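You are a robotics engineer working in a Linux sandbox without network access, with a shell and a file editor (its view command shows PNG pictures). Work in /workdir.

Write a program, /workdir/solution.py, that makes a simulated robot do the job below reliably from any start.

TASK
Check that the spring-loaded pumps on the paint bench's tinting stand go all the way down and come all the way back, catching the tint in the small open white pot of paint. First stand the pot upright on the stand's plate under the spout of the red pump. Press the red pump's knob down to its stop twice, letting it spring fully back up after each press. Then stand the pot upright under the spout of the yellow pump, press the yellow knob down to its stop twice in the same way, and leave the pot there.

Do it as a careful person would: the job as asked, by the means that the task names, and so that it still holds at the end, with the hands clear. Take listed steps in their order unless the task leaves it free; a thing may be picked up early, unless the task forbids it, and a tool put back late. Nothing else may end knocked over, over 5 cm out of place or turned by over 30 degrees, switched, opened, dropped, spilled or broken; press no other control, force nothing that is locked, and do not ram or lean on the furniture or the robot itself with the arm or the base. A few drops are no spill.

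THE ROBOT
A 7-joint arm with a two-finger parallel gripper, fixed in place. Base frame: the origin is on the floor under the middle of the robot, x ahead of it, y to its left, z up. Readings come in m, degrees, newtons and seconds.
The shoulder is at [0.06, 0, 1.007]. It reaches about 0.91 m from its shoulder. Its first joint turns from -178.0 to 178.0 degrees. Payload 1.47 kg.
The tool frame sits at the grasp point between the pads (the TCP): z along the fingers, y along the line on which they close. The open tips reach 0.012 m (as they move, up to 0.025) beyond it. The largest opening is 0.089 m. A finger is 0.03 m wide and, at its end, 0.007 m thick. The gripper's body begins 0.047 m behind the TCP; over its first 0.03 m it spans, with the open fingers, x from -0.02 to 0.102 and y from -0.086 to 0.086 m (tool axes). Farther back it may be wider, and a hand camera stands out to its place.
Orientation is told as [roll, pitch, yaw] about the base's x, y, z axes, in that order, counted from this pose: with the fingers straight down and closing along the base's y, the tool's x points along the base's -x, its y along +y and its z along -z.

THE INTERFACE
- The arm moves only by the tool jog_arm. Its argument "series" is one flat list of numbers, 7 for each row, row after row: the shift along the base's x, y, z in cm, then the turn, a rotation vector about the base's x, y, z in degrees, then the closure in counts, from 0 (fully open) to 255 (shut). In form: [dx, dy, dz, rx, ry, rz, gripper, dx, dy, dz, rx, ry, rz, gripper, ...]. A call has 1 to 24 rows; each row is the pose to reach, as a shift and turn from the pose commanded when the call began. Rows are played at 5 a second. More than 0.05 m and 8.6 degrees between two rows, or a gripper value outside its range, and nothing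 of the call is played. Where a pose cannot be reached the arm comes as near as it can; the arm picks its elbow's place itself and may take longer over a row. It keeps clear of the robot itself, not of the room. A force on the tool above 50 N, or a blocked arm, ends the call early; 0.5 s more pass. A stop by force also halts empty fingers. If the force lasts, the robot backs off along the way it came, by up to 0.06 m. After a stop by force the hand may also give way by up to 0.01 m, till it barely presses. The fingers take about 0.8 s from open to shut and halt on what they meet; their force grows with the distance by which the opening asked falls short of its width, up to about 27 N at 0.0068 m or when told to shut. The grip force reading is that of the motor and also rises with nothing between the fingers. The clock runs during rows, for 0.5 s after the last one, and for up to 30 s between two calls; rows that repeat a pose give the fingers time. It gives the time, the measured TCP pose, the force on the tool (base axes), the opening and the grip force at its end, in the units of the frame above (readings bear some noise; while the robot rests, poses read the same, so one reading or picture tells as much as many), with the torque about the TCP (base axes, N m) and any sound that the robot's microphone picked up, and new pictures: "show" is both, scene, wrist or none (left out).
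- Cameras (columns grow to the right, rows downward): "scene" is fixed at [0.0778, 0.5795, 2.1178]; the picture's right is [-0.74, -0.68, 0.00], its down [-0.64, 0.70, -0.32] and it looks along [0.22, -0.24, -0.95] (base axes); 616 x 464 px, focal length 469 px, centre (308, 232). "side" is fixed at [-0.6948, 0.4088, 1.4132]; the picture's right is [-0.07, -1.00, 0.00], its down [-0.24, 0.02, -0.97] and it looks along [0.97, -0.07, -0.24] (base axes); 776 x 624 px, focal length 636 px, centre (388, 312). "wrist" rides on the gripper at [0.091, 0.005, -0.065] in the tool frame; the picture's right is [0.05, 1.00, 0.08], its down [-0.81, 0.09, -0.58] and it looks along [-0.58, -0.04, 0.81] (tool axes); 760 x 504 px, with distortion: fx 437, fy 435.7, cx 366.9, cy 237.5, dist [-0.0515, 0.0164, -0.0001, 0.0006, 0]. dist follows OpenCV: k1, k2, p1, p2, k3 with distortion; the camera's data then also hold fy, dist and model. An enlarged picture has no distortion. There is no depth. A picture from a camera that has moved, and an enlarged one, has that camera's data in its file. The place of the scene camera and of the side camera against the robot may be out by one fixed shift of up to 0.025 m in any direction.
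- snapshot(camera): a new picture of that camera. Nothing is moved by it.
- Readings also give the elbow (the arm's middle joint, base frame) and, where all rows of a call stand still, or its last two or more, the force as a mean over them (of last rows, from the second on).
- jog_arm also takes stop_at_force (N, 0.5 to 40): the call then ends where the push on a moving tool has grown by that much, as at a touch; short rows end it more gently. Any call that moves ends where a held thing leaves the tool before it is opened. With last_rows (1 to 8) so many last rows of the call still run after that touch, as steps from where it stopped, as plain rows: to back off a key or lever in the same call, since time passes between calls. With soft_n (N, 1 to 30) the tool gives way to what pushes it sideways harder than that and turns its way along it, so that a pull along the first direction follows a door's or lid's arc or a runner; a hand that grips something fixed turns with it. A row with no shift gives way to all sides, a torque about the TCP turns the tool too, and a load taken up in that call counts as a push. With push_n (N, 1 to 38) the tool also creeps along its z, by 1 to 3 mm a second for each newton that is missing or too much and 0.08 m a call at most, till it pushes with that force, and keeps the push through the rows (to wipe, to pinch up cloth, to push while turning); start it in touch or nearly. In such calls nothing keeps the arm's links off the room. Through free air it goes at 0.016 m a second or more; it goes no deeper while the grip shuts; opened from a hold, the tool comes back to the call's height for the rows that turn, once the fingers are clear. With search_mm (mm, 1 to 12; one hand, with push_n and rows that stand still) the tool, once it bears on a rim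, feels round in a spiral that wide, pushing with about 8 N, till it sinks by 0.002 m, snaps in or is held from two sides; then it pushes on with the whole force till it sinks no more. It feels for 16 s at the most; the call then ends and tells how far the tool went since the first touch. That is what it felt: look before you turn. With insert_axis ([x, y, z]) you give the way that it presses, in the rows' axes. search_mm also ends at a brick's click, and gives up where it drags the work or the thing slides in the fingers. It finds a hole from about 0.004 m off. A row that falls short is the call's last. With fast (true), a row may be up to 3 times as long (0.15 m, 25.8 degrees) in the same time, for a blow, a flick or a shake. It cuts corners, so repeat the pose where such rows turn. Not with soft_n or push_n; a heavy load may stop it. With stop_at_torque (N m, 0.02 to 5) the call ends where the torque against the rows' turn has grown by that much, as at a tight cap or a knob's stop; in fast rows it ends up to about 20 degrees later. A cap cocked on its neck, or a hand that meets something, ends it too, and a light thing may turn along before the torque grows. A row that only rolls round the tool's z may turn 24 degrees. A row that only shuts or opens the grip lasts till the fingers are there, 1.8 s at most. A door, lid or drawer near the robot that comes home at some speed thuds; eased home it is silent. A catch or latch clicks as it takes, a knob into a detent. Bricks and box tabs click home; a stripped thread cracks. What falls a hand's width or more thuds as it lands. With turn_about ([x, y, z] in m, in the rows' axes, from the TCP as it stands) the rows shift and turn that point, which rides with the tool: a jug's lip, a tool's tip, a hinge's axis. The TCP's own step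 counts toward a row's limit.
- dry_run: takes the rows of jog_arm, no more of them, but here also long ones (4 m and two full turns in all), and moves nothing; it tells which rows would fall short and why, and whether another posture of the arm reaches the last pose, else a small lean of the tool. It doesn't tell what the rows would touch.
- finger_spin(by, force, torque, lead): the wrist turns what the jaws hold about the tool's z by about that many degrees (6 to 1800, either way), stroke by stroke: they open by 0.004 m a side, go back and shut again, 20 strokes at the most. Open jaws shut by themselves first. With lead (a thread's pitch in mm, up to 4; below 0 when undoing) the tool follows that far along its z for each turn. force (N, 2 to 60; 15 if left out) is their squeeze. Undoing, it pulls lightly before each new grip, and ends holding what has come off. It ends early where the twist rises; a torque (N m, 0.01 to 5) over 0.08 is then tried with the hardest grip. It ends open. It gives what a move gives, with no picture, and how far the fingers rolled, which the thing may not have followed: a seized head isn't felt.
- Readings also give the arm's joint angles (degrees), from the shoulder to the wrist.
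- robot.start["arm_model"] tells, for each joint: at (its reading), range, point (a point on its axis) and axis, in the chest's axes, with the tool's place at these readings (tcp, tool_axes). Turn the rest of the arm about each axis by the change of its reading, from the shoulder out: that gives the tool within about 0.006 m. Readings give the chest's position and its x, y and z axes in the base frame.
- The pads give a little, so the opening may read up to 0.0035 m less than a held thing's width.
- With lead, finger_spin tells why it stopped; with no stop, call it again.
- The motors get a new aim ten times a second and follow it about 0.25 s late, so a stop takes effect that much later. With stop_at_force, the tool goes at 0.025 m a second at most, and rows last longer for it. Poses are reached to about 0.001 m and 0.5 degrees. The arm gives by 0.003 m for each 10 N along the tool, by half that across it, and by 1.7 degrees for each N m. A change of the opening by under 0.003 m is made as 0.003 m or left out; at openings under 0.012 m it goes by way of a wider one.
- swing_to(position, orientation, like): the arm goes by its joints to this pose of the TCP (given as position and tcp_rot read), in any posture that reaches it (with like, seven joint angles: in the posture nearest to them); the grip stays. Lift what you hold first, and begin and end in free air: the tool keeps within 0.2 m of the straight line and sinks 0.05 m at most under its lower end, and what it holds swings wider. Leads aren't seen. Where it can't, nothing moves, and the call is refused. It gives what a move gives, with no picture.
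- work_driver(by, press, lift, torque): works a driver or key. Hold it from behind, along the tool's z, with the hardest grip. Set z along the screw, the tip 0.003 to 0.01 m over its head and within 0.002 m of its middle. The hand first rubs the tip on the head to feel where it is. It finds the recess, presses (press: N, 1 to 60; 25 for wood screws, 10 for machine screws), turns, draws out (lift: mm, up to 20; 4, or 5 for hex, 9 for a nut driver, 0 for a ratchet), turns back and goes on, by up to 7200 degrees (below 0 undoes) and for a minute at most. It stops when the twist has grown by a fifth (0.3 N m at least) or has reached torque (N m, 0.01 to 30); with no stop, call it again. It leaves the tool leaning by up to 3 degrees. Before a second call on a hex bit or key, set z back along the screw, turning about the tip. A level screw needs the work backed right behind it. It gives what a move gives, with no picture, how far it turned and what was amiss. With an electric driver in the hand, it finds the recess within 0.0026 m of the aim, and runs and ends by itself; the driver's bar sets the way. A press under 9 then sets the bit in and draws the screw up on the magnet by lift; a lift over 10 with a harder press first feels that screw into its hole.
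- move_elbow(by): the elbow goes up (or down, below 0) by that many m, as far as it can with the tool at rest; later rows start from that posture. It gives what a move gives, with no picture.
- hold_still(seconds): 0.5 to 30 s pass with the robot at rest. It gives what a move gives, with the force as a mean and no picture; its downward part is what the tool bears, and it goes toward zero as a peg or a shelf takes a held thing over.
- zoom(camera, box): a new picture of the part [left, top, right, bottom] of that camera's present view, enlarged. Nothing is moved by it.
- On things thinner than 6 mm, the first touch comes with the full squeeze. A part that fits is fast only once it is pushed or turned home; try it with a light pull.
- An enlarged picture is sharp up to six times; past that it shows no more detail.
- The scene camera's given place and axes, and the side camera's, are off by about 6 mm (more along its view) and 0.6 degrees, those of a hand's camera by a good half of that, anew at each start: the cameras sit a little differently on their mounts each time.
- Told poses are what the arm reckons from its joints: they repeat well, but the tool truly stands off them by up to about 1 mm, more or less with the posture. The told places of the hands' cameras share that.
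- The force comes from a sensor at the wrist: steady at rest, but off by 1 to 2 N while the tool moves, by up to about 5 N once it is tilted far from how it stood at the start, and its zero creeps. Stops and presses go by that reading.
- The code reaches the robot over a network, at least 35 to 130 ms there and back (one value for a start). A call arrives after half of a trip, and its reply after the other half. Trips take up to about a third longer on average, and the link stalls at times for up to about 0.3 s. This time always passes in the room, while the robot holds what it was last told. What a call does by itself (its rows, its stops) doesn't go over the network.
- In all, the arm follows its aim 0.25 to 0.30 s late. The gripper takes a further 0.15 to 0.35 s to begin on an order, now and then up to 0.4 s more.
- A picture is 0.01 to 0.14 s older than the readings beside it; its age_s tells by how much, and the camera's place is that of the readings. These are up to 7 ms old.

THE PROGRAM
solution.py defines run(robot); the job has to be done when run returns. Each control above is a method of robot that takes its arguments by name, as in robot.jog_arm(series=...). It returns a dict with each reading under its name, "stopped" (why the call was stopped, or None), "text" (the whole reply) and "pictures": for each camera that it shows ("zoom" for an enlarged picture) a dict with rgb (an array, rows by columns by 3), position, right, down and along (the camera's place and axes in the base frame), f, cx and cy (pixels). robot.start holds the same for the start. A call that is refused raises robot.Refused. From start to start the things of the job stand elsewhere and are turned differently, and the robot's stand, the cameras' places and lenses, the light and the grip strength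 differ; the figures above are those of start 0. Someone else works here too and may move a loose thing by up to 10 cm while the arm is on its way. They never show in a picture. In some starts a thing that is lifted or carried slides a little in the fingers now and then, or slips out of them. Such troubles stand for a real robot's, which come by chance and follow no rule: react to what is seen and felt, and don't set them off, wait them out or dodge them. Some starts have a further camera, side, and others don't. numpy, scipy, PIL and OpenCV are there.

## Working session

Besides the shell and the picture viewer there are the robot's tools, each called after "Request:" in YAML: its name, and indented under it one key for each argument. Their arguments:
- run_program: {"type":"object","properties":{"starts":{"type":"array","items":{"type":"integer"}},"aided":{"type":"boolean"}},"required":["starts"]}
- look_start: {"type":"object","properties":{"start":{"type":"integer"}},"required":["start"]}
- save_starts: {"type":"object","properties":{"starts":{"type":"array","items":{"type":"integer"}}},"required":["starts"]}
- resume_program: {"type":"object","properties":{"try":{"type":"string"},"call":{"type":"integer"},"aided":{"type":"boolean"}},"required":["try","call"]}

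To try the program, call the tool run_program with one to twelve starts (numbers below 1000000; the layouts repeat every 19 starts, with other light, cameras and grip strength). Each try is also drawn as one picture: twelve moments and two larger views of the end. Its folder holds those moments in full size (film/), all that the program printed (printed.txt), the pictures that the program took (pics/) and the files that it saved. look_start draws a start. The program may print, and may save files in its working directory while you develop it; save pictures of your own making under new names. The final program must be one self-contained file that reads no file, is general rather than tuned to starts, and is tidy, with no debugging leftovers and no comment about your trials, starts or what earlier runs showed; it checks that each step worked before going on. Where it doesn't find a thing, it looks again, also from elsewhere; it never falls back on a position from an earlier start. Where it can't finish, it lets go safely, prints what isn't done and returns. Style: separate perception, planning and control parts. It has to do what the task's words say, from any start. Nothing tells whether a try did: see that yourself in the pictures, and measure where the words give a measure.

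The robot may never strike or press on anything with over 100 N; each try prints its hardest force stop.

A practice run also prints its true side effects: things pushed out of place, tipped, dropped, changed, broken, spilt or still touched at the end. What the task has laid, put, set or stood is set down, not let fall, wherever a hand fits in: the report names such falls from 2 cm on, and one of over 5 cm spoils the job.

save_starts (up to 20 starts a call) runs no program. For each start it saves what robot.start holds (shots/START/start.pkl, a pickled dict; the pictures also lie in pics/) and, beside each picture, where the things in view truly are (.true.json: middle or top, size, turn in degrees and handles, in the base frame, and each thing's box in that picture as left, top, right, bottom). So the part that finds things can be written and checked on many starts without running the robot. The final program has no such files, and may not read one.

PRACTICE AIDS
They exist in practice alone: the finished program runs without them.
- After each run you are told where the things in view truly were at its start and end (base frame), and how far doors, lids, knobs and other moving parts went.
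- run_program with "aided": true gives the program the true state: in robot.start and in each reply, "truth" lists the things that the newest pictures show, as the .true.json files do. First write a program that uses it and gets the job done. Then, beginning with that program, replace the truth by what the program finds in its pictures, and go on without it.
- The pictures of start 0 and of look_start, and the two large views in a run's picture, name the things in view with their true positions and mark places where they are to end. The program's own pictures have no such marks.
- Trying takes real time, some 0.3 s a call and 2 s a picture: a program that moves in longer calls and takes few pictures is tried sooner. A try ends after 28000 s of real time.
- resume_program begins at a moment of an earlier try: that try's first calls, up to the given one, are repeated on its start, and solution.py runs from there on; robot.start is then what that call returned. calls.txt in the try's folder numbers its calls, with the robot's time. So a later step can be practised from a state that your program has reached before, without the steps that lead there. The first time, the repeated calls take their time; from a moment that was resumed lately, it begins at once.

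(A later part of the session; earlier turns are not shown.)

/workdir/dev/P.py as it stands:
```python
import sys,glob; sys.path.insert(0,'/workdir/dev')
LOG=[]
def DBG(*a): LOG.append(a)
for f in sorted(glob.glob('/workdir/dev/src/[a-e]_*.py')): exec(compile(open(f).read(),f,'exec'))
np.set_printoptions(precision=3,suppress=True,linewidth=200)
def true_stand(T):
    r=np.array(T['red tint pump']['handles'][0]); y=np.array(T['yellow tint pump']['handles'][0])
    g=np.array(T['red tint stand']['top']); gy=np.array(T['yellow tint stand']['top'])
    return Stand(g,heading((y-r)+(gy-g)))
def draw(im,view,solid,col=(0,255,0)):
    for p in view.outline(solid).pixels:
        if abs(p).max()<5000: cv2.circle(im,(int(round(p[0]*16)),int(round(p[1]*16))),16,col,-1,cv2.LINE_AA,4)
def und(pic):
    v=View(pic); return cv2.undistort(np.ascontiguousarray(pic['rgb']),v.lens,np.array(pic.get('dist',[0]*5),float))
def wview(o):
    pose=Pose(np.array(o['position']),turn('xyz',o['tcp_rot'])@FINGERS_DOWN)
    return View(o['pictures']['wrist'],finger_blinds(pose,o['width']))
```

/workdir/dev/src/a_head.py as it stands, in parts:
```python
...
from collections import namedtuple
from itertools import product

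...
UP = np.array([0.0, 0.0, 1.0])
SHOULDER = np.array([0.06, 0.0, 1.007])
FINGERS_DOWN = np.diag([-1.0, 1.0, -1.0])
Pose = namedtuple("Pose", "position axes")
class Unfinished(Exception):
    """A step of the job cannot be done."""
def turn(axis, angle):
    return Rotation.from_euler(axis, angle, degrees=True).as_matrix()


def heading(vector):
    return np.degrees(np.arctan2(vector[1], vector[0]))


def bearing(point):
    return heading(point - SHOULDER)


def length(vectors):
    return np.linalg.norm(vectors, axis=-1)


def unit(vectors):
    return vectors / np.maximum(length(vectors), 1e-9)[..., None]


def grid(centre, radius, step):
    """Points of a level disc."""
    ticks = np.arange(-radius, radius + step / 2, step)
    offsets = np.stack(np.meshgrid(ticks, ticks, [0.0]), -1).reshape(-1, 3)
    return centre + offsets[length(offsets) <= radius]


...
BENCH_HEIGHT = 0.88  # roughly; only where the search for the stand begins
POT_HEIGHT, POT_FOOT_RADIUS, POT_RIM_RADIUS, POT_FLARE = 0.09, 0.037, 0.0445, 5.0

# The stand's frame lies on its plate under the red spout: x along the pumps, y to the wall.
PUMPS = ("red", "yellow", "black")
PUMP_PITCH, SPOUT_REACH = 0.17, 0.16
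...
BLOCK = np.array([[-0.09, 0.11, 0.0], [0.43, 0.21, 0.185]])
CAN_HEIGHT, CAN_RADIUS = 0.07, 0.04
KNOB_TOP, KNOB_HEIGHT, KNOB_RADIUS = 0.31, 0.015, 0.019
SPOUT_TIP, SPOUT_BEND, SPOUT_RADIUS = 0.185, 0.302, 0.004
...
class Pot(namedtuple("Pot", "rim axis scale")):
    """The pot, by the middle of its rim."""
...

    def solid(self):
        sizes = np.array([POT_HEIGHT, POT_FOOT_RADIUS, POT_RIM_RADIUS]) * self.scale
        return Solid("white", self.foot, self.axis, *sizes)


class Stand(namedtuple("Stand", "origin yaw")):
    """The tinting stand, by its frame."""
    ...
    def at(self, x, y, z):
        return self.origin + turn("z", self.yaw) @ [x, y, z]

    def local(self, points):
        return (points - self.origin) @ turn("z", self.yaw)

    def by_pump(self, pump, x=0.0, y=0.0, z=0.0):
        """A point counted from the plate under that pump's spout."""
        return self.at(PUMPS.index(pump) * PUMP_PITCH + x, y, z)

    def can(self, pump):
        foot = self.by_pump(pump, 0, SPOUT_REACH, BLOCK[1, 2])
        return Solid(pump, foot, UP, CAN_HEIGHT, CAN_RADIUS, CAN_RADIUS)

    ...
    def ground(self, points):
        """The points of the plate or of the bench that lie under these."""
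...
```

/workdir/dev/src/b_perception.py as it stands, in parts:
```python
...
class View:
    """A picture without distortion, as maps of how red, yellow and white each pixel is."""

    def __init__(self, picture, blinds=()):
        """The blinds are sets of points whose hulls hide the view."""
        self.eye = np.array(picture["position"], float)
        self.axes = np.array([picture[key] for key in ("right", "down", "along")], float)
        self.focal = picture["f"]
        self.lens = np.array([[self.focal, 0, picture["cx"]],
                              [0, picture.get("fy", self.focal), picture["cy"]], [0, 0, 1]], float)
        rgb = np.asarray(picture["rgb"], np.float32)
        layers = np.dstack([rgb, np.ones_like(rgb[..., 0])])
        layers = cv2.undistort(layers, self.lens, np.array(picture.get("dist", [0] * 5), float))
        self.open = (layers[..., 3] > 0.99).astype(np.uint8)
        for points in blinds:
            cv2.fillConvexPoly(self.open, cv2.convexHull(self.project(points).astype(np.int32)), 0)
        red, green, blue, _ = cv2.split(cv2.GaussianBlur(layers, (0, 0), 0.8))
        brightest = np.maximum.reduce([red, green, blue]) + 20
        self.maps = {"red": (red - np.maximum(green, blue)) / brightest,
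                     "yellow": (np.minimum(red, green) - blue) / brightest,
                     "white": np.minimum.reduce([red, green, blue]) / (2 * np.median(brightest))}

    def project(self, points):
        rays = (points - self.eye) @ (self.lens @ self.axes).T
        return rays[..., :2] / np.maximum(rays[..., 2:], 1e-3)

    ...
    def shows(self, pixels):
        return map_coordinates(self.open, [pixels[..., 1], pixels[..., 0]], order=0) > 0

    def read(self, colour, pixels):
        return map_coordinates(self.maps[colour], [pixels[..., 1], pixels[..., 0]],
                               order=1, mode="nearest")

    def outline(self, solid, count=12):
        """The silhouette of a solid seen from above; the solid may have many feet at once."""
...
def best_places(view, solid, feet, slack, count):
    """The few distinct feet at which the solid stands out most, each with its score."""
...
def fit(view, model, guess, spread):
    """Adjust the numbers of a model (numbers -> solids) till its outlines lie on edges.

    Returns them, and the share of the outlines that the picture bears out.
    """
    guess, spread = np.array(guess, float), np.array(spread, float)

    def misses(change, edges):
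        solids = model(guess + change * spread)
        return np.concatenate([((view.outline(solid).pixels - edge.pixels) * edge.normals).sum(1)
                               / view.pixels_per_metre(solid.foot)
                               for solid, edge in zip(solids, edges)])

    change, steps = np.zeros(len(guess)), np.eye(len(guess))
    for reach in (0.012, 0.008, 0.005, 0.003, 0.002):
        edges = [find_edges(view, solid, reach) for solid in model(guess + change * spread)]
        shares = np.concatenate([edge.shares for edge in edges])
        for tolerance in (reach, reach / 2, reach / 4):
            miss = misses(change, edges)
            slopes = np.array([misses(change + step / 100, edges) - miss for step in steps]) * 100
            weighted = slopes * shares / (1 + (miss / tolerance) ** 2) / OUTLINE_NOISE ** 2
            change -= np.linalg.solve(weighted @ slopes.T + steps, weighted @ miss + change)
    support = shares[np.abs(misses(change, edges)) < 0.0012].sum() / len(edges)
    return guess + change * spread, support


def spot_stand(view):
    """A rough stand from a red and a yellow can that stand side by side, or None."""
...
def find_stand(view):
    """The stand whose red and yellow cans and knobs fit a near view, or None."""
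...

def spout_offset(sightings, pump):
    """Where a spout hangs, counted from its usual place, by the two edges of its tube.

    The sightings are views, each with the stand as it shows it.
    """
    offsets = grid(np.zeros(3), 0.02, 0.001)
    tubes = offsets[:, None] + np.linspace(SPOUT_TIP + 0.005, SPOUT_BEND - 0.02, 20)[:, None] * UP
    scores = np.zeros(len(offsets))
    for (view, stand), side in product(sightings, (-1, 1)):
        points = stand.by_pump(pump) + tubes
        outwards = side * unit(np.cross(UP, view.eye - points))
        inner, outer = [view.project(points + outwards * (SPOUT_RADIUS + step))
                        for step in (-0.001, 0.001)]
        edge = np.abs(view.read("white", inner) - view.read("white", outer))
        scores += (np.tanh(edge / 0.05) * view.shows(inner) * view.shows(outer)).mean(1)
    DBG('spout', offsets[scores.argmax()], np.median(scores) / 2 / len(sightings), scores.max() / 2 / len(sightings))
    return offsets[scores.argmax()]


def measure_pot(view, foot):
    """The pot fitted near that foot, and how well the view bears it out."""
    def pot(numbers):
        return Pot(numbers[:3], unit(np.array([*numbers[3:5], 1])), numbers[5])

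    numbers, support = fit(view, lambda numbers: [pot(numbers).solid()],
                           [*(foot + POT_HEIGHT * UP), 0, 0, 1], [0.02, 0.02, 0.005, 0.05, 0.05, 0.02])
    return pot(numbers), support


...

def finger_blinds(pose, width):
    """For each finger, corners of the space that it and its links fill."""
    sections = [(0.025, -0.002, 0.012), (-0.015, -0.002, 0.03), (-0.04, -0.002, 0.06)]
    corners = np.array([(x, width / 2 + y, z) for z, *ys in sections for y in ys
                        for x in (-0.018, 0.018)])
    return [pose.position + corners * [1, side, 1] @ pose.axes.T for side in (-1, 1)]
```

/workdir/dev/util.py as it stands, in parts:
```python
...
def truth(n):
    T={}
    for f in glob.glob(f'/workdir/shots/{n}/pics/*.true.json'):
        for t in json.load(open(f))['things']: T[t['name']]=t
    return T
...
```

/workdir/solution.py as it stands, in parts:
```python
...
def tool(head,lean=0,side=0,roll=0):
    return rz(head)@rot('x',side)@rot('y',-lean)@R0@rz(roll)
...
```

```bash
cd /workdir/dev && python - <<'E'
b=open('src/b_perception.py').read()
b=b.replace('''    def __init__(self, picture, blinds=()):
        """The blinds are sets of points whose hulls hide the view."""
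        self.eye = np.array(picture["position"], float)
        self.axes = np.array([picture[key] for key in ("right", "down", "along")], float)
''','''    def __init__(self, picture, blinds=(), error=(0, 0, 0)):
        """Blinds: sets of points whose hulls hide the view. Error: of the camera's told place."""
        self.axes = np.array([picture[key] for key in ("right", "down", "along")], float)
        self.eye = np.array(picture["position"], float) - self.axes.T @ error
''')
b=b.replace('''    support = shares[np.abs(misses(change, edges)) < 0.0012].sum() / len(edges)
    return guess + change * spread, support
''','''    numbers = guess + change * spread
    outlines = [view.outline(solid) for solid in model(numbers)]
    shown = sum(max(line.shares @ view.shows(line.pixels), 0.55) for line in outlines)
    return numbers, shares[np.abs(misses(change, edges)) < 0.0012].sum() / shown
''').replace("the share of the outlines that the picture bears out","the share of the outlines in view that the picture bears out")
i=b.index('def measure_pot'); j=b.index('def finger_blinds')
b=b[:i]+'''def measure_pot(view, foot, tilt_spread):
    """How well the view bears out a pot near that foot, and the pot as fitted."""
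    def pot_of(numbers):
        return Pot(numbers[:3], unit(np.array([*numbers[3:5], 1])), numbers[5])

    numbers, support = fit(view, lambda numbers: [pot_of(numbers).solid()],
                           [*(foot + POT_HEIGHT * UP), 0, 0, 1],
                           [0.02, 0.02, 0.005, tilt_spread, tilt_spread, 0.015])
    pot = pot_of(numbers)
    inside = np.percentile(view.read("white", view.project(grid(pot.rim, 0.035, 0.005))), 70)
    plausible = abs(pot.scale - 1) < 0.07 and abs(pot.foot[2] - foot[2]) < 0.02 and inside > 0.4
    DBG('pot', pot.rim, pot.tilt, pot.scale, pot.foot[2] - foot[2], inside, support)
    return support * plausible, pot


def find_pot(view, stand, near, radius):
    """The pot that stands on the bench or the plate around a point, or None."""
    feet = stand.ground(grid(near, radius, 0.006))
    for foot, _ in best_places(view, Pot(near, UP, 1.0).solid(), feet, 0.007, 4):
        upright_support, upright = measure_pot(view, foot, 0.004)
        tilted_support, tilted = measure_pot(view, foot, 0.1)
        if upright_support > max(0.7, tilted_support - 0.1):
            return upright
        if tilted_support > 0.7:
            return tilted
    return None


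def knob_depth(view, stand, pump):
    """How far the view shows a knob to be sunk into its can, or None."""
    def model(numbers):
        moved = stand._replace(origin=numbers[:3])
        return [moved.can(pump), moved.knob(pump, numbers[3])]

    numbers, support = fit(view, model, [*stand.origin, 0], [0.005, 0.005, 0.005, 0.01])
    DBG('knob', numbers, support)
    return numbers[3] if support > 0.55 else None


'''+b[j:]
i=b.index('def spout_offset')
b=b[:i]+'''def merge_sightings(sightings):
    """The stand on which all views agree, and the camera's error of place (in its axes)."""
    pumps = np.array([PUMP_PITCH / 2, SPOUT_REACH, BLOCK[1, 2]])
    rows = [np.hstack([np.eye(3), view.axes.T]) for view, _ in sightings]
    seen = [stand.at(*pumps) for _, stand in sightings]
    error_is_small = np.hstack([np.zeros((3, 3)), np.diag([0.3, 0.3, 0.15])])
    solution = np.linalg.lstsq(np.vstack([*rows, error_is_small]),
                               np.concatenate([*seen, np.zeros(3)]), rcond=None)[0]
    yaw = heading(sum(stand.at(1, 0, 0) - stand.origin for _, stand in sightings))
    return Stand(solution[:3] - turn("z", yaw) @ pumps, yaw), solution[3:]


'''+b[i:]
b=b.replace("sections = [(0.025, -0.002, 0.012),","sections = [(0.025 - 1.2 * width ** 2, -0.003, 0.012),").replace("(-0.015, -0.002, 0.03), (-0.04, -0.002, 0.06)]","(-0.015, -0.003, 0.03),\n                (-0.04, -0.003, 0.06)]")
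open('src/b_perception.py','w').write(b)
E
cat > src/c_planning.py <<'E'
# ---------------------------------------------------------------- planning

MARGIN = 0.012  # kept between the hand and the stand
CARRY_HEIGHT = 0.014  # of the pot's foot over the plate
PRESS_POINT = np.array([-0.014, 0.0, 0.0215])  # the shut fingers' lowest edge, in the tool frame

# The hand as balls (x, y, z, radius) in the tool frame: fingers, links, camera, wrist.
HAND = np.array([(0, y, 0.005, 0.017) for y in (-0.02, 0.02)]
                + [(0, y, -0.025, 0.02) for y in (-0.035, 0.035)]
                + [(0, y, -0.065, 0.022) for y in (-0.055, -0.02, 0.02, 0.055)]
                + [(0.085, y, -0.07, 0.022) for y in (-0.04, 0, 0.04)]
                + [(0, 0, z, 0.04) for z in (-0.11, -0.14)]
                + [(0, 0, z, 0.05) for z in (-0.18, -0.22, -0.26)])


def tool_axes(head, lean=0.0, cant=0.0, roll=0.0):
    """Fingers leaning out towards a heading; at roll 0 the camera is under them, at 180 on top."""
    return turn("z", head) @ turn("x", cant) @ turn("y", -lean) @ FINGERS_DOWN @ turn("z", roll)


def shifted(pose, shift):
    return Pose(pose.position + shift, pose.axes)


def difference(start, end):
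    """The shift and the rotation vector that lead from one pose to another."""
    rotation = Rotation.from_matrix(end.axes @ start.axes.T)
    return end.position - start.position, rotation.as_rotvec(degrees=True)


def between(start, end, part):
    shift, rotation = difference(start, end)
    return Pose(start.position + part * shift,
                Rotation.from_rotvec(part * rotation, degrees=True).as_matrix() @ start.axes)


def clearance(stand, pose):
    """The least distance from the hand to the stand's block, pumps and spouts."""
    balls = stand.local(pose.position + HAND[:, :3] @ pose.axes.T)
    boxes = [(*BLOCK, 0.0)]
    for x in PUMP_PITCH * np.arange(len(PUMPS)):
        boxes += [((x, 0, SPOUT_TIP), (x, 0, SPOUT_BEND), SPOUT_RADIUS),
                  ((x, 0, SPOUT_BEND), (x, SPOUT_REACH, SPOUT_BEND), SPOUT_RADIUS),
                  ((x, SPOUT_REACH, 0), (x, SPOUT_REACH, KNOB_TOP - CAN_RADIUS), CAN_RADIUS)]
    return min((length(balls - np.clip(balls, low, high)) - rounding - HAND[:, 3]).min()
               for low, high, rounding in boxes)


def routes(stand, start, end):
    """Ways from one pose to another that keep off the stand, the most direct first."""
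    margin = min(2 * MARGIN, clearance(stand, start) - 0.002, clearance(stand, end) - 0.002)
    detours = [stand.at(0, -back, up) - stand.origin for back, up in
               ((0.04, 0), (0, 0.05), (0.04, 0.05), (0.08, 0.03), (0.04, 0.1), (0.12, 0.06))]
    ways = [[end]] + [[shifted(between(start, end, part), detour), end]
                      for detour in detours for part in (0.5, 0.15, 0.85)]
    for way in ways:
        if all(clearance(stand, between(a, b, part)) >= margin
               for a, b in zip([start, *way], way) for part in np.linspace(0, 1, 20)):
            yield way


def aimed(camera, target, axes, distance):
    """The pose whose camera (its pose in the tool frame) sees a target just above the fingers."""
    sight = axes @ camera.axes @ turn("x", 7) @ UP
    return Pose(target - distance * sight - axes @ camera.position, axes)


def outlook(head, lean=58.0, roll=180.0, radius=0.36):
    """A pose high up and near the robot, facing a heading."""
    return Pose(SHOULDER + turn("z", head) @ [radius, 0, 0.31], tool_axes(head, lean, 0, roll))


def survey_poses(stand, camera):
    """Views of the red and the yellow pump from well-spread sides."""
    target = stand.at(PUMP_PITCH / 2, 0.09, 0.24)
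    return [aimed(camera, target, tool_axes(stand.facing + head, lean, 0, roll), distance)
            for head, lean, roll, distance in
            ((22, 62, 180, 0.37), (0, 48, 90, 0.41), (-5, 25, 25, 0.41), (10, 40, 60, 0.41))]


def bench_places(stand):
    """Where to look for the pot: beside the stand, before it, and at its far end."""
    return [stand.ground(stand.at(x, y, 0)) for x, y in
            ((-0.2, -0.07), (-0.42, -0.1), (0.0, -0.12), (-0.25, 0.12), (0.2, -0.08),
             (-0.45, 0.1), (0.45, -0.12))]


def pot_view_poses(camera, foot):
    """Poses that look down at a place from the side from which the pot is taken."""
    return [aimed(camera, foot + 0.06 * UP, tool_axes(bearing(foot) + head, lean), distance)
            for head, lean, distance in
            ((-30, 20, 0.34), (-45, 15, 0.36), (-30, 28, 0.28), (-30, 5, 0.32), (-55, 25, 0.3))]


def pump_view_poses(stand, camera, pump):
    """Poses that show a pump's knob, its spout and the plate under it from the side."""
    target = stand.by_pump(pump, 0, SPOUT_REACH / 2, 0.18)
    return [aimed(camera, target, tool_axes(stand.facing + head, lean, 0, roll), distance)
            for head, lean, roll, distance in ((0, 42, 90, 0.39), (-10, 45, 80, 0.43))]


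def press_poses(stand, pump):
    """Poses with the shut fingers on top of a knob, the most upright first."""
    knob = stand.by_pump(pump, 0, SPOUT_REACH, KNOB_TOP)
    leaning = [tool_axes(bearing(knob), lean, 0, 180) for lean in range(24, 64, 4)]
    return [Pose(knob - axes @ PRESS_POINT, axes) for axes in leaning]


class Pinch(namedtuple("Pinch", "side lean head")):
    """A hold on the pot's wall, with one finger inside it and well above the paint.

    The side is 1 for the wall to the right of the heading and -1 for that to its left.
    """

    def on(self, pot):
        tipping = np.cross(UP, pot.axis) * (pot.tilt > UPRIGHT)
        frame = Rotation.from_rotvec(tipping).as_matrix() @ turn("z", self.head)
        axes = frame @ tool_axes(0, self.lean, self.side * POT_FLARE)
        wall = POT_RIM_RADIUS * pot.scale - 0.0035
        pads = pot.rim + frame @ [0.0025, -self.side * wall, -0.01]
        return Pose(pads - 0.012 * axes[:, 2], axes)

    def drawn_out(self, pose):
        """The pose from which the fingers are put over the wall, just clear of the rim."""
        return shifted(pose, turn("z", self.head) @ [-0.012, 0, 0.042])


def pinches(stand, pot, sides=(1, -1), leans=(35, 45)):
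    """The holds on a pot for which the stand leaves room, the handiest first."""
    for lean, side, head in product(leans, sides, (-30, -45, -18, -60, -75, -5)):
        pinch = Pinch(side, lean, bearing(pot.rim) + head)
        pose = pinch.on(pot)
        if min(clearance(stand, pose), clearance(stand, pinch.drawn_out(pose))) > MARGIN:
            yield pinch


def carry_route(stand, start, end):
    """The way of the hand with the pot: low over the plate, and round the block's corner."""
    above = shifted(end, CARRY_HEIGHT * UP)
    lifted = shifted(start, max(above.position[2] - start.position[2], CARRY_HEIGHT) * UP)
    behind = stand.local(start.position)[1]
    forward = shifted(lifted, stand.at(0, -behind, 0) - stand.origin)
    first = [lifted, forward] if behind > 0.05 else [lifted]
    level = (way for way in routes(stand, first[-1], above)
             if way[0].position[2] < lifted.position[2] + 0.01)
    return first + next(level, [above])


E
cat > src/d_control.py <<'E'
# ----------------------------------------------------------------- control

OPEN, AJAR, SHUT = 0, 150, 255
ROW_TIME, ROW_TURN, MOST_ROWS = 0.2, 8.0, 24
FREE_SPEED, CARRY_SPEED, TOUCH_SPEED = 0.15, 0.03, 0.015
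MOST_PRESS_FORCE = 43.0
STOP_STIFFNESS = 7000.0  # N/m: far stiffer than a pump's spring


class Arm:
    """The robot's controls, in terms of poses."""

    def __init__(self, robot):
        self.robot = robot
        self.state = robot.start
        self.closure = OPEN
        self.camera_error = np.zeros(3)
        view, (position, axes) = View(robot.start["pictures"]["wrist"]), self.pose
        self.camera = Pose(axes.T @ (view.eye - position), axes.T @ view.axes.T)

    @property
    def pose(self):
        return Pose(np.array(self.state["position"], float),
                    turn("xyz", self.state["tcp_rot"]) @ FINGERS_DOWN)

    @property
    def holds_pot(self):
        return self.closure == SHUT and 0.002 < self.state["width"] < 0.02

    def series(self, steps):
        return [float(number) for shift, rotation in steps
                for number in (*(100 * shift), *rotation, self.closure)]

    def jog(self, steps, **options):
        """Play (shift, rotation) steps; tells whether nothing stopped them."""
        self.state = self.robot.jog_arm(series=self.series(steps), **options)
        return not self.state["stopped"]

    def can_follow(self, way):
        steps = [difference(self.pose, pose) for pose in way]
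        return "would fall short" not in self.robot.dry_run(series=self.series(steps))

    def move(self, goal, speed=FREE_SPEED, **options):
        """Go straight to a pose, easing in and out; tells whether the hand got there."""
        shift, rotation = difference(self.pose, goal)
        count = 2 + int(1.5 * max(length(shift) / (speed * ROW_TIME), length(rotation) / ROW_TURN))
        parts = np.linspace(0, 1, count + 1)
        parts = parts ** 2 * (3 - 2 * parts)
        for first in range(0, count, MOST_ROWS):
            rows = parts[first + 1:first + 1 + MOST_ROWS] - parts[first]
            if not self.jog([(part * shift, part * rotation) for part in rows], **options):
                return False
        return length(goal.position - self.pose.position) < 0.008

    def rise(self, height, **options):
        """Go up (or down) from the commanded pose and rest; gives the upward force on the tool."""
        count = 1 + int(abs(height) / 0.004)
        parts = np.minimum(np.arange(1, count + 4) / count, 1)
        self.jog([(part * height * UP, np.zeros(3)) for part in parts], **options)
        return self.state.get("mean force", self.state["contact_force"])[2]

    def grip(self, closure):
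        self.closure = closure
        self.rise(0)

    def look(self):
        self.rise(0, show="wrist")
        blinds = finger_blinds(self.pose, self.state["width"])
        return View(self.state["pictures"]["wrist"], blinds, self.camera_error)

    def brace(self):
        """Swing the elbow out to the side, where the arm gives least under a downward push."""
        for drop in (0.01, 0.02, 0.04) * 4:
            if abs(self.state["joint angles"][2]) < 60:
                self.state = self.robot.move_elbow(by=-drop)

    def unbrace(self):
        self.state = self.robot.move_elbow(by=0.1)

    def set_down(self, unloaded):
        """Lower the held pot till its ground has taken its weight; tells whether it has."""
        self.move(shifted(self.pose, -0.05 * UP), TOUCH_SPEED, stop_at_force=2)
        for _ in range(30):
            if self.rise(-0.001) > unloaded - 0.3:
                return True
        return False

    def press(self):
        """From just over a knob, push it down to its stop and let it come up again.

        Gives the (height, force) readings on the way down and tells whether the stop was felt.
        """
        unloaded = self.rise(0)
        start = self.pose
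        trace, depth, at_stop = [(start.position[2], 0.0)], 0.0, False
        while not at_stop:
            height, force = trace[-1]
            if force > MOST_PRESS_FORCE or start.position[2] - height > 0.04:
                break
            step = 0.004 if 3 < force < 25 else 0.0025
            depth += step
            push = self.rise(-step) - unloaded
            if self.state["stopped"]:
                depth = start.position[2] - self.pose.position[2]
                break
            trace.append((self.pose.position[2], push))
            at_stop = push - force > max(1.5, STOP_STIFFNESS * (height - self.pose.position[2]))
        self.rise(depth)
        return np.array(trace), at_stop


E
cat > src/e_job.py <<'E'
# --------------------------------------------------------------------- job

PRESSES = 2
WELL_PLACED, UNDER_SPOUT = 0.008, 0.015  # of the pot's middle from the spout's line
ATTEMPTS = 8


class Job:
    def __init__(self, robot):
        self.arm = Arm(robot)
        self.scene = View(robot.start["pictures"]["scene"])
        self.stand = None
        self.targets = {}
        self.pot_place = None
        self.unloaded = 0.0
        self.presses_left = {pump: PRESSES for pump in PUMPS[:2]}

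    def do(self):
        self.survey()
        for pump in self.presses_left:
            self.stand_pot_under(pump)
            self.work_pump(pump)

    def go_to(self, poses):
        """Go to the first of these poses that has a clear way in reach; gives it, or None."""
        for pose in poses:
            if clearance(self.stand, pose) < 0.005:
                continue
            ways = islice(routes(self.stand, self.arm.pose, pose), 3)
            way = next(filter(self.arm.can_follow, ways), None)
            if way and all(self.arm.move(step) for step in way):
                return pose
        return None

    def look_round(self):
        """Find the stand with the hand's camera, first where the scene camera suggests."""
        arm = self.arm
        hint = spot_stand(self.scene)
        ahead = bearing(hint.at(PUMP_PITCH / 2, SPOUT_REACH, 0)) if hint else 0.0
        arm.move(shifted(arm.pose, 0.07 * UP))
        unwinding = 90 if arm.state["joint angles"][6] < 0 else 270
        arm.move(outlook((bearing(arm.pose.position) + ahead) / 2, 10, unwinding, 0.28))
        for head in (ahead, ahead / 2, 0, 35, 70, 20, -35, -70):
            arm.move(outlook(head))
            view = arm.look()
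            stand = find_stand(view)
            if stand:
                return view, stand
        raise Unfinished("the tinting stand was not found")

    def survey(self):
        """Measure the stand and its spouts, and with them the error of the hand's camera."""
        sightings = [self.look_round()]
        self.stand = sightings[0][1]
        for pose in survey_poses(self.stand, self.arm.camera):
            if len(sightings) < 4 and self.go_to([pose]):
                view = self.arm.look()
                stand = find_stand(view)
                if stand and length(stand.origin - self.stand.origin) < 0.04:
                    sightings.append((view, stand))
        if len(sightings) < 2:
            raise Unfinished("the tinting stand was not seen from a second side")
        self.stand, self.arm.camera_error = merge_sightings(sightings)
        DBG('merged', self.stand.origin, self.stand.yaw, self.arm.camera_error)
        self.targets = {pump: self.stand.by_pump(pump) + spout_offset(sightings, pump)
                        for pump in self.presses_left}

    def search_pot(self):
        """Look for the pot where it last was, then all over the bench, then from other sides."""
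        places = bench_places(self.stand)
        if self.pot_place is not None:
            places.insert(0, self.pot_place)
        for first, place in product((0, 1), places):
            if self.go_to(pot_view_poses(self.arm.camera, place)[first:]):
                pot = find_pot(self.arm.look(), self.stand, place, 0.3)
                if pot:
                    self.pot_place = pot.foot
                    return pot
        raise Unfinished("no standing pot was found")

    def close_in(self, pot, placed):
        """Bring the fingers over the pot's wall, following the pot if it is not quite there.

        Gives the pinch, its pose and the pose that puts the pot down; None if the pot is gone.
        """
        for pinch in pinches(self.stand, pot):
            end = next(pinches(self.stand, placed, [pinch.side], [pinch.lean]), None)
            for _ in range(3):
                if not end or not self.go_to([pinch.drawn_out(pinch.on(pot))]):
                    break
                expected, pot = pot, find_pot(self.arm.look(), self.stand, pot.foot, 0.025)
                if not pot or clearance(self.stand, pinch.on(pot)) < MARGIN / 2:
                    return None
                if length(pot.rim - expected.rim) < 0.006:
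                    return pinch.on(pot), end.on(placed)
        raise Unfinished("the hand cannot get at the pot")

    def move_pot(self, pot, target):
        """One attempt to pick the pot up and stand it on the target."""
        arm = self.arm
        poses = self.close_in(pot, Pot(target + POT_HEIGHT * pot.scale * UP, UP, pot.scale))
        if not poses:
            return
        self.unloaded = arm.rise(0)
        if arm.move(poses[0], TOUCH_SPEED, stop_at_force=4):
            arm.grip(SHUT)
            lifted, *way = carry_route(self.stand, *poses)
            if arm.holds_pot and arm.move(lifted, CARRY_SPEED):
                for pose in way:
                    if not (arm.holds_pot and arm.move(pose, 2 * CARRY_SPEED, stop_at_force=5)):
                        break
        self.let_go()

    def let_go(self):
        """Set down what is held, and draw the fingers out of the pot."""
        arm = self.arm
        if arm.holds_pot and not arm.set_down(self.unloaded):
            raise Unfinished("nothing takes the pot's weight")
        self.pot_place = self.stand.ground(arm.pose.position)
        arm.grip(AJAR)
        arm.move(drawn_out(arm.pose), CARRY_SPEED)

    def stand_pot_under(self, pump):
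        target = self.targets[pump]
        self.arm.grip(AJAR)
        for _ in range(ATTEMPTS):
            pot = self.search_pot()
            if pot.stands_at(target, WELL_PLACED):
                return
            self.move_pot(pot, target)
        raise Unfinished(f"the pot could not be stood under the {pump} spout")

    def inspect(self, pump):
        """See that the pot is under the spout, or put it back; gives how far the knob is sunk."""
        for _ in range(3):
            for pose in pump_view_poses(self.stand, self.arm.camera, pump):
                if self.go_to([pose]):
                    view = self.arm.look()
                    pot = find_pot(view, self.stand, self.targets[pump], 0.03)
                    depth = knob_depth(view, self.stand, pump)
                    if pot and pot.stands_at(self.targets[pump], UNDER_SPOUT) and depth is not None:
                        return depth
            self.stand_pot_under(pump)
        raise Unfinished(f"the {pump} pump was not seen with the pot under its spout")

    def work_pump(self, pump):
        arm = self.arm
        at_rest = self.inspect(pump)
        while self.presses_left[pump]:
            arm.grip(SHUT)
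            hover = self.go_to([shifted(pose, 0.03 * UP) for pose in press_poses(self.stand, pump)])
            if not hover:
                raise Unfinished(f"the {pump} knob is out of reach")
            arm.brace()
            if not arm.move(shifted(hover, -0.022 * UP), CARRY_SPEED):
                raise Unfinished(f"the hand did not get to the {pump} knob")
            trace, at_stop = arm.press()
            DBG('press', trace[:, 0] * 1000, trace[:, 1], at_stop)
            arm.move(hover, CARRY_SPEED)
            arm.unbrace()
            if not at_stop:
                raise Unfinished(f"the {pump} knob did not go down to a stop")
            self.presses_left[pump] -= 1
            if self.inspect(pump) > at_rest + 0.002:
                raise Unfinished(f"the {pump} knob did not come all the way back")


def run(robot):
    job = Job(robot)
    try:
        job.do()
        print("Done: both pumps went down to their stops and came back twice.")
    except (Unfinished, robot.Refused) as reason:
        print(f"Not done: {reason}. Presses still to make: {job.presses_left}.")
E
python - <<'E'
a=open('src/a_head.py').read()
a=a.replace('from itertools import product','from itertools import islice, product')
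a=a.replace('''POT_FLARE = 0.09, 0.037, 0.0445, 5.0
''','''POT_FLARE = 0.09, 0.037, 0.0445, 5.0
UPRIGHT = 5.0  # a pot that seems tilted by less stands flat
''')
a=a.replace('''    def solid(self):
''','''    def stands_at(self, target, tolerance):
        return self.tilt < UPRIGHT and length((self.rim - target)[:2]) < tolerance

    def solid(self):
''')
open('src/a_head.py','w').write(a)
c=open('src/c_planning.py').read()
c=c.replace('''
    def drawn_out(self, pose):
        """The pose from which the fingers are put over the wall, just clear of the rim."""
        return shifted(pose, turn("z", self.head) @ [-0.012, 0, 0.042])
''','''

def drawn_out(pose):
    """A pinch's pose moved up and back till the fingers are just clear of the rim."""
    return shifted(pose, 0.025 * UP - 0.021 * pose.axes[:, 2])
''').replace('pinch.drawn_out','drawn_out')
open('src/c_planning.py','w').write(c)
e=open('src/e_job.py').read().replace('pinch.drawn_out','drawn_out'); open('src/e_job.py','w').write(e)
E
cat > src/z_debug.py <<'E'


import pickle as _pk, sys as _sys, traceback as _tb
np.set_printoptions(precision=4,suppress=True,linewidth=250,legacy='1.25')
def DBG(*a): print('   #',*[round(x,3) if isinstance(x,float) else x for x in a])
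class _Rec:
    def __init__(s,r): s.r=r; s.start=r.start; s.Refused=r.Refused; s.rec=[]; s.T={}; s.n=0; s.note('start',r.start)
    def note(s,tag,o):
        s.T.update({t['name']:t for t in o.get('truth',[])}); pot=s.T.get('tinting pot',{})
        if 'position' in o and 'dry' not in tag:
            print(s.n,tag,o['t'],o['position'],'F',o.get('mean force',o['contact_force']),'T',o['wrist_torque'],'w',o['width'],'q',[int(a) for a in o['joint angles']],*(('pot',pot.get('centre'),pot.get('tilt'),[t['now'] for t in s.T.values() if 'now' in t]) if pot else ()),*[(k,o[k]) for k in o if 'sound' in k or 'heard' in k],'STOP '+o['stopped'] if o['stopped'] else '')
        elif 'would fall short' in o: print(s.n,tag,'SHORT',o['text'][:200].replace('\n',' '))
        if o.get('pictures'): s.rec.append((tag,o,dict(s.T)))
    def __getattr__(s,name):
        def f(**k):
            o=getattr(s.r,name)(**k); s.n+=1
            st=[x.name for x in _tb.extract_stack()[:-1] if not x.name.startswith('<') and x.name not in('jog',)]
            s.note(('dry ' if name=='dry_run' else '')+'/'.join(st[-3:]),o); return o
        return f
_run=run
def run(robot):
    r=_Rec(robot)
    try: _run(r)
    except Exception: print(_tb.format_exc())
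    _pk.dump(r.rec,open('rec.pkl','wb'))
    print('-'*1500)
E
cat > build.py <<'E'
import sys,glob,re
s=''.join(open(f).read() for f in sorted(glob.glob('/workdir/dev/src/[a-e]_*.py')))
if 'debug' in sys.argv:
    s+=open('/workdir/dev/src/z_debug.py').read()
    for f in sys.argv[2:]: s+=open(f).read()
else: s=re.sub(r'(?m)^ *DBG\(.*\n','',s)
open('/workdir/solution.py','w').write(s); compile(s,'s','exec'); print(len(s.splitlines()),'lines')
E
python build.py debug
cat > t_plan.py <<'E'
from P import *
import util
for n in range(19):
    s=util.start(n); T=util.truth(n); st=true_stand(T)
    class R: start=s
    A=Arm(R); pot=Pot(np.array(T['tinting pot']['centre'])+UP*.045,UP,1)
    f=lambda p:round(clearance(st,p)*1000)
    out=[n,'outl',f(outlook(bearing(st.at(.085,.16,0)))),'surv',[f(p) for p in survey_poses(st,A.camera)]]
    for pu in PUMPS[:2]:
        pl=Pot(st.by_pump(pu,0,0,.09),UP,1); a=next(pinches(st,pot)); b=next(pinches(st,pl))
        out+=[pu,a.side,round(a.head-bearing(pot.rim)),b.side,b.lean,round(b.head-bearing(pl.rim)),f(b.on(pl)),f(drawn_out(b.on(pl))),'carry',len(carry_route(st,a.on(pot),b.on(pl))),'pv',[f(p) for p in pot_view_poses(A.camera,pl.foot)[:2]],'chk',[f(p) for p in pump_view_poses(st,A.camera,pu)],'hov',f(shifted(press_poses(st,pu)[2],UP*.03))]
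        pot=pl
    print(*out)
E
python t_plan.py
```

```text
827 lines
0 outl 136 surv [130, 162, 173, 174] red 1 -30 1 35 -30 31 20 carry 2 pv [125, 121] chk [139, 192] hov 37 yellow 1 -30 1 35 -30 31 20 carry 3 pv [57, 22] chk [128, 128] hov 37
1 outl 167 surv [131, 176, 189, 191] red 1 -30 1 35 -30 31 20 carry 2 pv [104, 98] chk [136, 186] hov 37 yellow 1 -30 1 35 -30 31 20 carry 3 pv [67, 47] chk [136, 155] hov 37
2 outl 158 surv [140, 167, 181, 181] red 1 -30 1 35 -30 31 20 carry 2 pv [129, 125] chk [145, 198] hov 37 yellow 1 -30 1 35 -30 31 20 carry 3 pv [92, 57] chk [131, 136] hov 37
3 outl 167 surv [128, 190, 202, 205] red 1 -30 1 35 -30 31 20 carry 3 pv [83, 74] chk [136, 183] hov 37 yellow 1 -30 1 35 -30 31 20 carry 3 pv [37, 43] chk [136, 177] hov 37
4 outl 151 surv [132, 172, 183, 185] red 1 -30 1 35 -30 31 20 carry 2 pv [117, 112] chk [140, 192] hov 37 yellow 1 -30 1 35 -30 31 20 carry 3 pv [57, 27] chk [140, 144] hov 37
5 outl 147 surv [136, 162, 175, 176] red 1 -30 1 35 -30 31 20 carry 2 pv [128, 125] chk [141, 195] hov 37 yellow 1 -30 1 35 -30 31 20 carry 3 pv [60, 29] chk [125, 129] hov 37
6 outl 138 surv [132, 167, 181, 182] red 1 -30 1 35 -30 31 20 carry 2 pv [115, 110] chk [136, 189] hov 37 yellow 1 -30 1 35 -30 31 20 carry 3 pv [65, 41] chk [136, 141] hov 37
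7 outl 131 surv [131, 174, 186, 188] red 1 -30 1 35 -30 31 20 carry 2 pv [113, 107] chk [139, 190] hov 37 yellow 1 -30 1 35 -30 31 20 carry 3 pv [69, 40] chk [139, 148] hov 37
8 outl 155 surv [134, 163, 175, 176] red 1 -30 1 35 -30 31 20 carry 2 pv [127, 124] chk [140, 194] hov 37 yellow 1 -30 1 35 -30 31 20 carry 3 pv [55, 25] chk [127, 129] hov 37
9 outl 187 surv [138, 186, 202, 204] red 1 -30 1 35 -30 31 20 carry 2 pv [97, 89] chk [141, 191] hov 37 yellow 1 -30 1 35 -30 31 20 carry 3 pv [82, 67] chk [141, 172] hov 37
10 outl 190 surv [129, 179, 189, 192] red 1 -30 1 35 -30 31 20 carry 2 pv [103, 97] chk [137, 188] hov 37 yellow 1 -30 1 35 -30 31 20 carry 3 pv [31, 17] chk [137, 156] hov 37
11 outl 140 surv [134, 175, 191, 192] red 1 -30 1 35 -30 31 20 carry 2 pv [106, 99] chk [137, 188] hov 37 yellow 1 -30 1 35 -30 31 20 carry 3 pv [53, 39] chk [137, 156] hov 37
12 outl 140 surv [130, 164, 177, 178] red 1 -30 1 35 -30 31 20 carry 2 pv [120, 116] chk [137, 189] hov 37 yellow 1 -30 1 35 -30 31 20 carry 3 pv [72, 41] chk [134, 135] hov 37
13 outl 178 surv [130, 172, 185, 186] red 1 -30 1 35 -30 31 20 carry 2 pv [110, 104] chk [135, 187] hov 37 yellow 1 -30 1 35 -30 31 20 carry 3 pv [51, 31] chk [135, 148] hov 37
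14 outl 162 surv [126, 163, 176, 177] red 1 -30 1 35 -30 31 20 carry 2 pv [115, 111] chk [133, 185] hov 37 yellow 1 -30 1 35 -30 31 20 carry 3 pv [61, 35] chk [133, 135] hov 37
15 outl 134 surv [134, 176, 189, 190] red 1 -30 1 35 -30 31 20 carry 2 pv [109, 103] chk [138, 189] hov 37 yellow 1 -30 1 35 -30 31 20 carry 3 pv [55, 37] chk [138, 153] hov 37
16 outl 186 surv [131, 182, 195, 197] red 1 -30 1 35 -30 31 20 carry 2 pv [100, 93] chk [137, 186] hov 37 yellow 1 -30 1 35 -30 31 20 carry 3 pv [65, 47] chk [137, 163] hov 37
17 outl 175 surv [134, 172, 189, 190] red 1 -30 1 35 -30 31 20 carry 2 pv [107, 101] chk [137, 188] hov 37 yellow 1 -30 1 35 -30 31 20 carry 3 pv [76, 56] chk [137, 153] hov 37
18 outl 171 surv [131, 165, 175, 177] red 1 -30 1 35 -30 31 20 carry 2 pv [124, 121] chk [141, 193] hov 37 yellow 1 -30 1 35 -30 31 20 carry 3 pv [41, 4] chk [132, 131] hov 37
```

Request:
run_program:
  starts: [1,12]
  aided: true

```text
start 1: the program ran to its end; ended at 320 s after 176 calls; force stops 0; side effects: none; picture: runs/010_start1/film.png
truly, at the start (base frame, m): tinting pot middle [0.5, 0.063, 0.919], turned -136.0 degrees; red tint stand top [0.489, -0.254, 0.889], turned -128.0 degrees; red tint pump middle [0.577, -0.323, 1.179], slid to -0.0 (shut 0.0, open 0.013); yellow tint stand top [0.383, -0.387, 0.889], turned -128.0 degrees; yellow tint pump middle [0.472, -0.457, 1.179], slid to -0.0 (shut 0.0, open 0.013)
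truly, at the end (base frame, m): tinting pot middle [0.382, -0.387, 0.934], turned 165.0 degrees; red tint stand top [0.489, -0.254, 0.889], turned -128.0 degrees; red tint pump middle [0.577, -0.323, 1.179], slid to -0.0 (shut 0.0, open 0.013); yellow tint stand top [0.383, -0.387, 0.889], turned -128.0 degrees; yellow tint pump middle [0.472, -0.457, 1.179], slid to -0.0 (shut 0.0, open 0.013); black tint pump middle [0.366, -0.59, 1.179], slid to -0.0 (shut 0.0, open 0.013)
truly, parts that move: red tint pump slides from 0 (shut) to 13 (open) mm: -0 at the start, -0 to 13 on the way, -0 at the end; yellow tint pump slides from 0 (shut) to 13 (open) mm: -0 at the start, -0 to 13 on the way, -0 at the end; black tint pump slides from 0 (shut) to 13 (open) mm: -0 at the start, -0 to -0 on the way, -0 at the end
 True
172 do/work_pump/move 312.2 [0.5104, -0.487, 1.2542] F [-0.2, 0.5, -0.3] T [-0.06, -0.04, -0.06] w 0.0 q [-25, 45, -87, 30, 70, 98, -14] pot [0.382, -0.387, 0.934] 0 [-0.0, -0.0, -0.0] 
173 do/work_pump/unbrace 313.9 [0.5105, -0.4869, 1.254] F [0.2, 0.6, -0.3] T [-0.08, 0.01, -0.08] w 0.0 q [-25, 45, -87, 30, 70, 98, -14] pot [0.382, -0.387, 0.934] 0 [-0.0, -0.0, -0.0] 
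175 inspect/go_to/move 318.6 [0.3263, -0.2618, 1.2795] F [0.1, 0.3, -0.1] T [-0.02, -0.02, -0.09] w 0.0 q [66, 54, -155, 114, 53, 86, -135] pot [0.382, -0.387, 0.934] 0 [-0.0, -0.0, -0.0] 
176 inspect/look/rise 320.0 [0.3262, -0.262, 1.2797] F [0.07, 0.48, -0.3] T [-0.05, -0.02, -0.11] w 0.0 q [66, 54, -155, 114, 53, 86, -135] pot [0.382, -0.387, 0.934] 0 [-0.0, -0.0, -0.0] 
   # pot [ 0.3806 -0.3884  0.9783] 0.072 1.0 0.0 0.64900285 1.0
   # pot [ 0.3805 -0.3874  0.9788] 0.994 1.002 0.0 0.6483916 1.0
   # knob [ 0.4841 -0.2491  0.8908  0.001 ] 0.962
Done: both pumps went down to their stops and came back twice.
------------------------------------------------------------------------------------------------------------------------------------------------------------------------------------------------------------------------------------------------------------------------------------------------------------------------------------------------------------------------------------------------------------------------------------------------------------------------------------------------------------------------------------------------------------------------------------------------------------------------------------------------------------------------------------------------------------------------------------------------------------------------------------------------------------------------------------------------------------------------------------------------------------------------------------------------------------------------------------------------------------------------------------------------------------------------------------------------------------------------------------------------------------------------------------------------------------------------------------------------------------------------------------------------------------------------------------------------------------------------------------------------------------------------------------------------------------------------------------------------------------------------------------------------------------

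start 12: the program ran to its end; ended at 304 s after 157 calls; force stops 0; side effects: none; picture: runs/010_start12/film.png
truly, at the start (base frame, m): tinting pot middle [0.172, 0.323, 0.918], turned 177.0 degrees; red tint stand top [0.328, 0.374, 0.888], turned -48.0 degrees; red tint pump middle [0.412, 0.449, 1.178], slid to -0.0 (shut 0.0, open 0.013); yellow tint stand top [0.441, 0.247, 0.888], turned -48.0 degrees; yellow tint pump middle [0.525, 0.322, 1.178], slid to -0.0 (shut 0.0, open 0.013); black tint pump middle [0.638, 0.195, 1.178], slid to -0.0 (shut 0.0, open 0.013)
truly, at the end (base frame, m): tinting pot middle [0.442, 0.245, 0.933], turned 138.0 degrees; red tint stand top [0.328, 0.374, 0.888], turned -48.0 degrees; red tint pump middle [0.412, 0.449, 1.178], slid to -0.0 (shut 0.0, open 0.013); yellow tint stand top [0.441, 0.247, 0.888], turned -48.0 degrees; yellow tint pump middle [0.525, 0.322, 1.178], slid to -0.0 (shut 0.0, open 0.013); black tint pump middle [0.638, 0.195, 1.178], slid to -0.0 (shut 0.0, open 0.013)
truly, parts that move: red tint pump slides from 0 (shut) to 13 (open) mm: -0 at the start, -0 to 13 on the way, -0 at the end; yellow tint pump slides from 0 (shut) to 13 (open) mm: -0 at the start, -0 to 13 on the way, -0 at the end; black tint pump slides from 0 (shut) to 13 (open) mm: -0 at the start, -0 to -0 on the way, -0 at the end
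.95 13.37 16.14 19.37 22.06 25.97 29.24] True
153 do/work_pump/move 296.0 [0.564, 0.3566, 1.2537] F [0.4, -0.1, 0.4] T [-0.02, 0.06, 0.02] w 0.0 q [0, 29, 65, 50, -35, 90, 13] pot [0.442, 0.245, 0.933] 0 [-0.0, -0.0, -0.0] 
154 do/work_pump/unbrace 297.7 [0.5644, 0.3561, 1.2542] F [0.9, 0.0, 0.0] T [0.0, 0.1, 0.03] w 0.0 q [27, 19, 11, 51, -5, 84, 1] pot [0.442, 0.245, 0.933] 0 [-0.0, -0.0, -0.0] 
156 inspect/go_to/move 302.5 [0.3027, 0.2391, 1.2772] F [0.5, -0.3, -0.1] T [0.04, 0.04, 0.06] w 0.0 q [43, -49, 1, 122, 0, 64, -87] pot [0.442, 0.245, 0.933] 0 [-0.0, -0.0, -0.0] 
157 inspect/look/rise 303.9 [0.3029, 0.2392, 1.277] F [0.57, -0.33, 0.03] T [0.04, 0.06, 0.08] w 0.0 q [42, -49, 1, 122, 0, 64, -87] pot [0.442, 0.245, 0.933] 0 [-0.0, -0.0, -0.0] 
   # pot [0.4435 0.2454 0.9785] 0.083 0.999 -0.0 0.63654417 1.0
   # pot [0.4414 0.2458 0.9794] 1.865 1.003 0.001 0.6360678 1.0
   # knob [0.3236 0.3721 0.8906 0.0011] 0.95
Done: both pumps went down to their stops and came back twice.
---------------------------------------------------------------------------------------------------------------------------------------------------------------------------------------------------------------------------------------------------------------------------------------------------------------------------------------------------------------------------------------------------------------------------------------------------------------------------------------------------------------------------------------------------------------------------------------------------------------------------------------------------------------------------------------------------------------------------------------------------------------------------------------------------------------------------------------------------------------------------------------------------------------------------------------------------------------------------------------------------------------------------------------------------------------------------------------------------------------------------------------------------------------------------------------------------------------------------------------------------------------------------------------------------------------------------------------------------------------------------------------------------------------------------------------------------------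---------------------------------------------------------------------------------------------------
```

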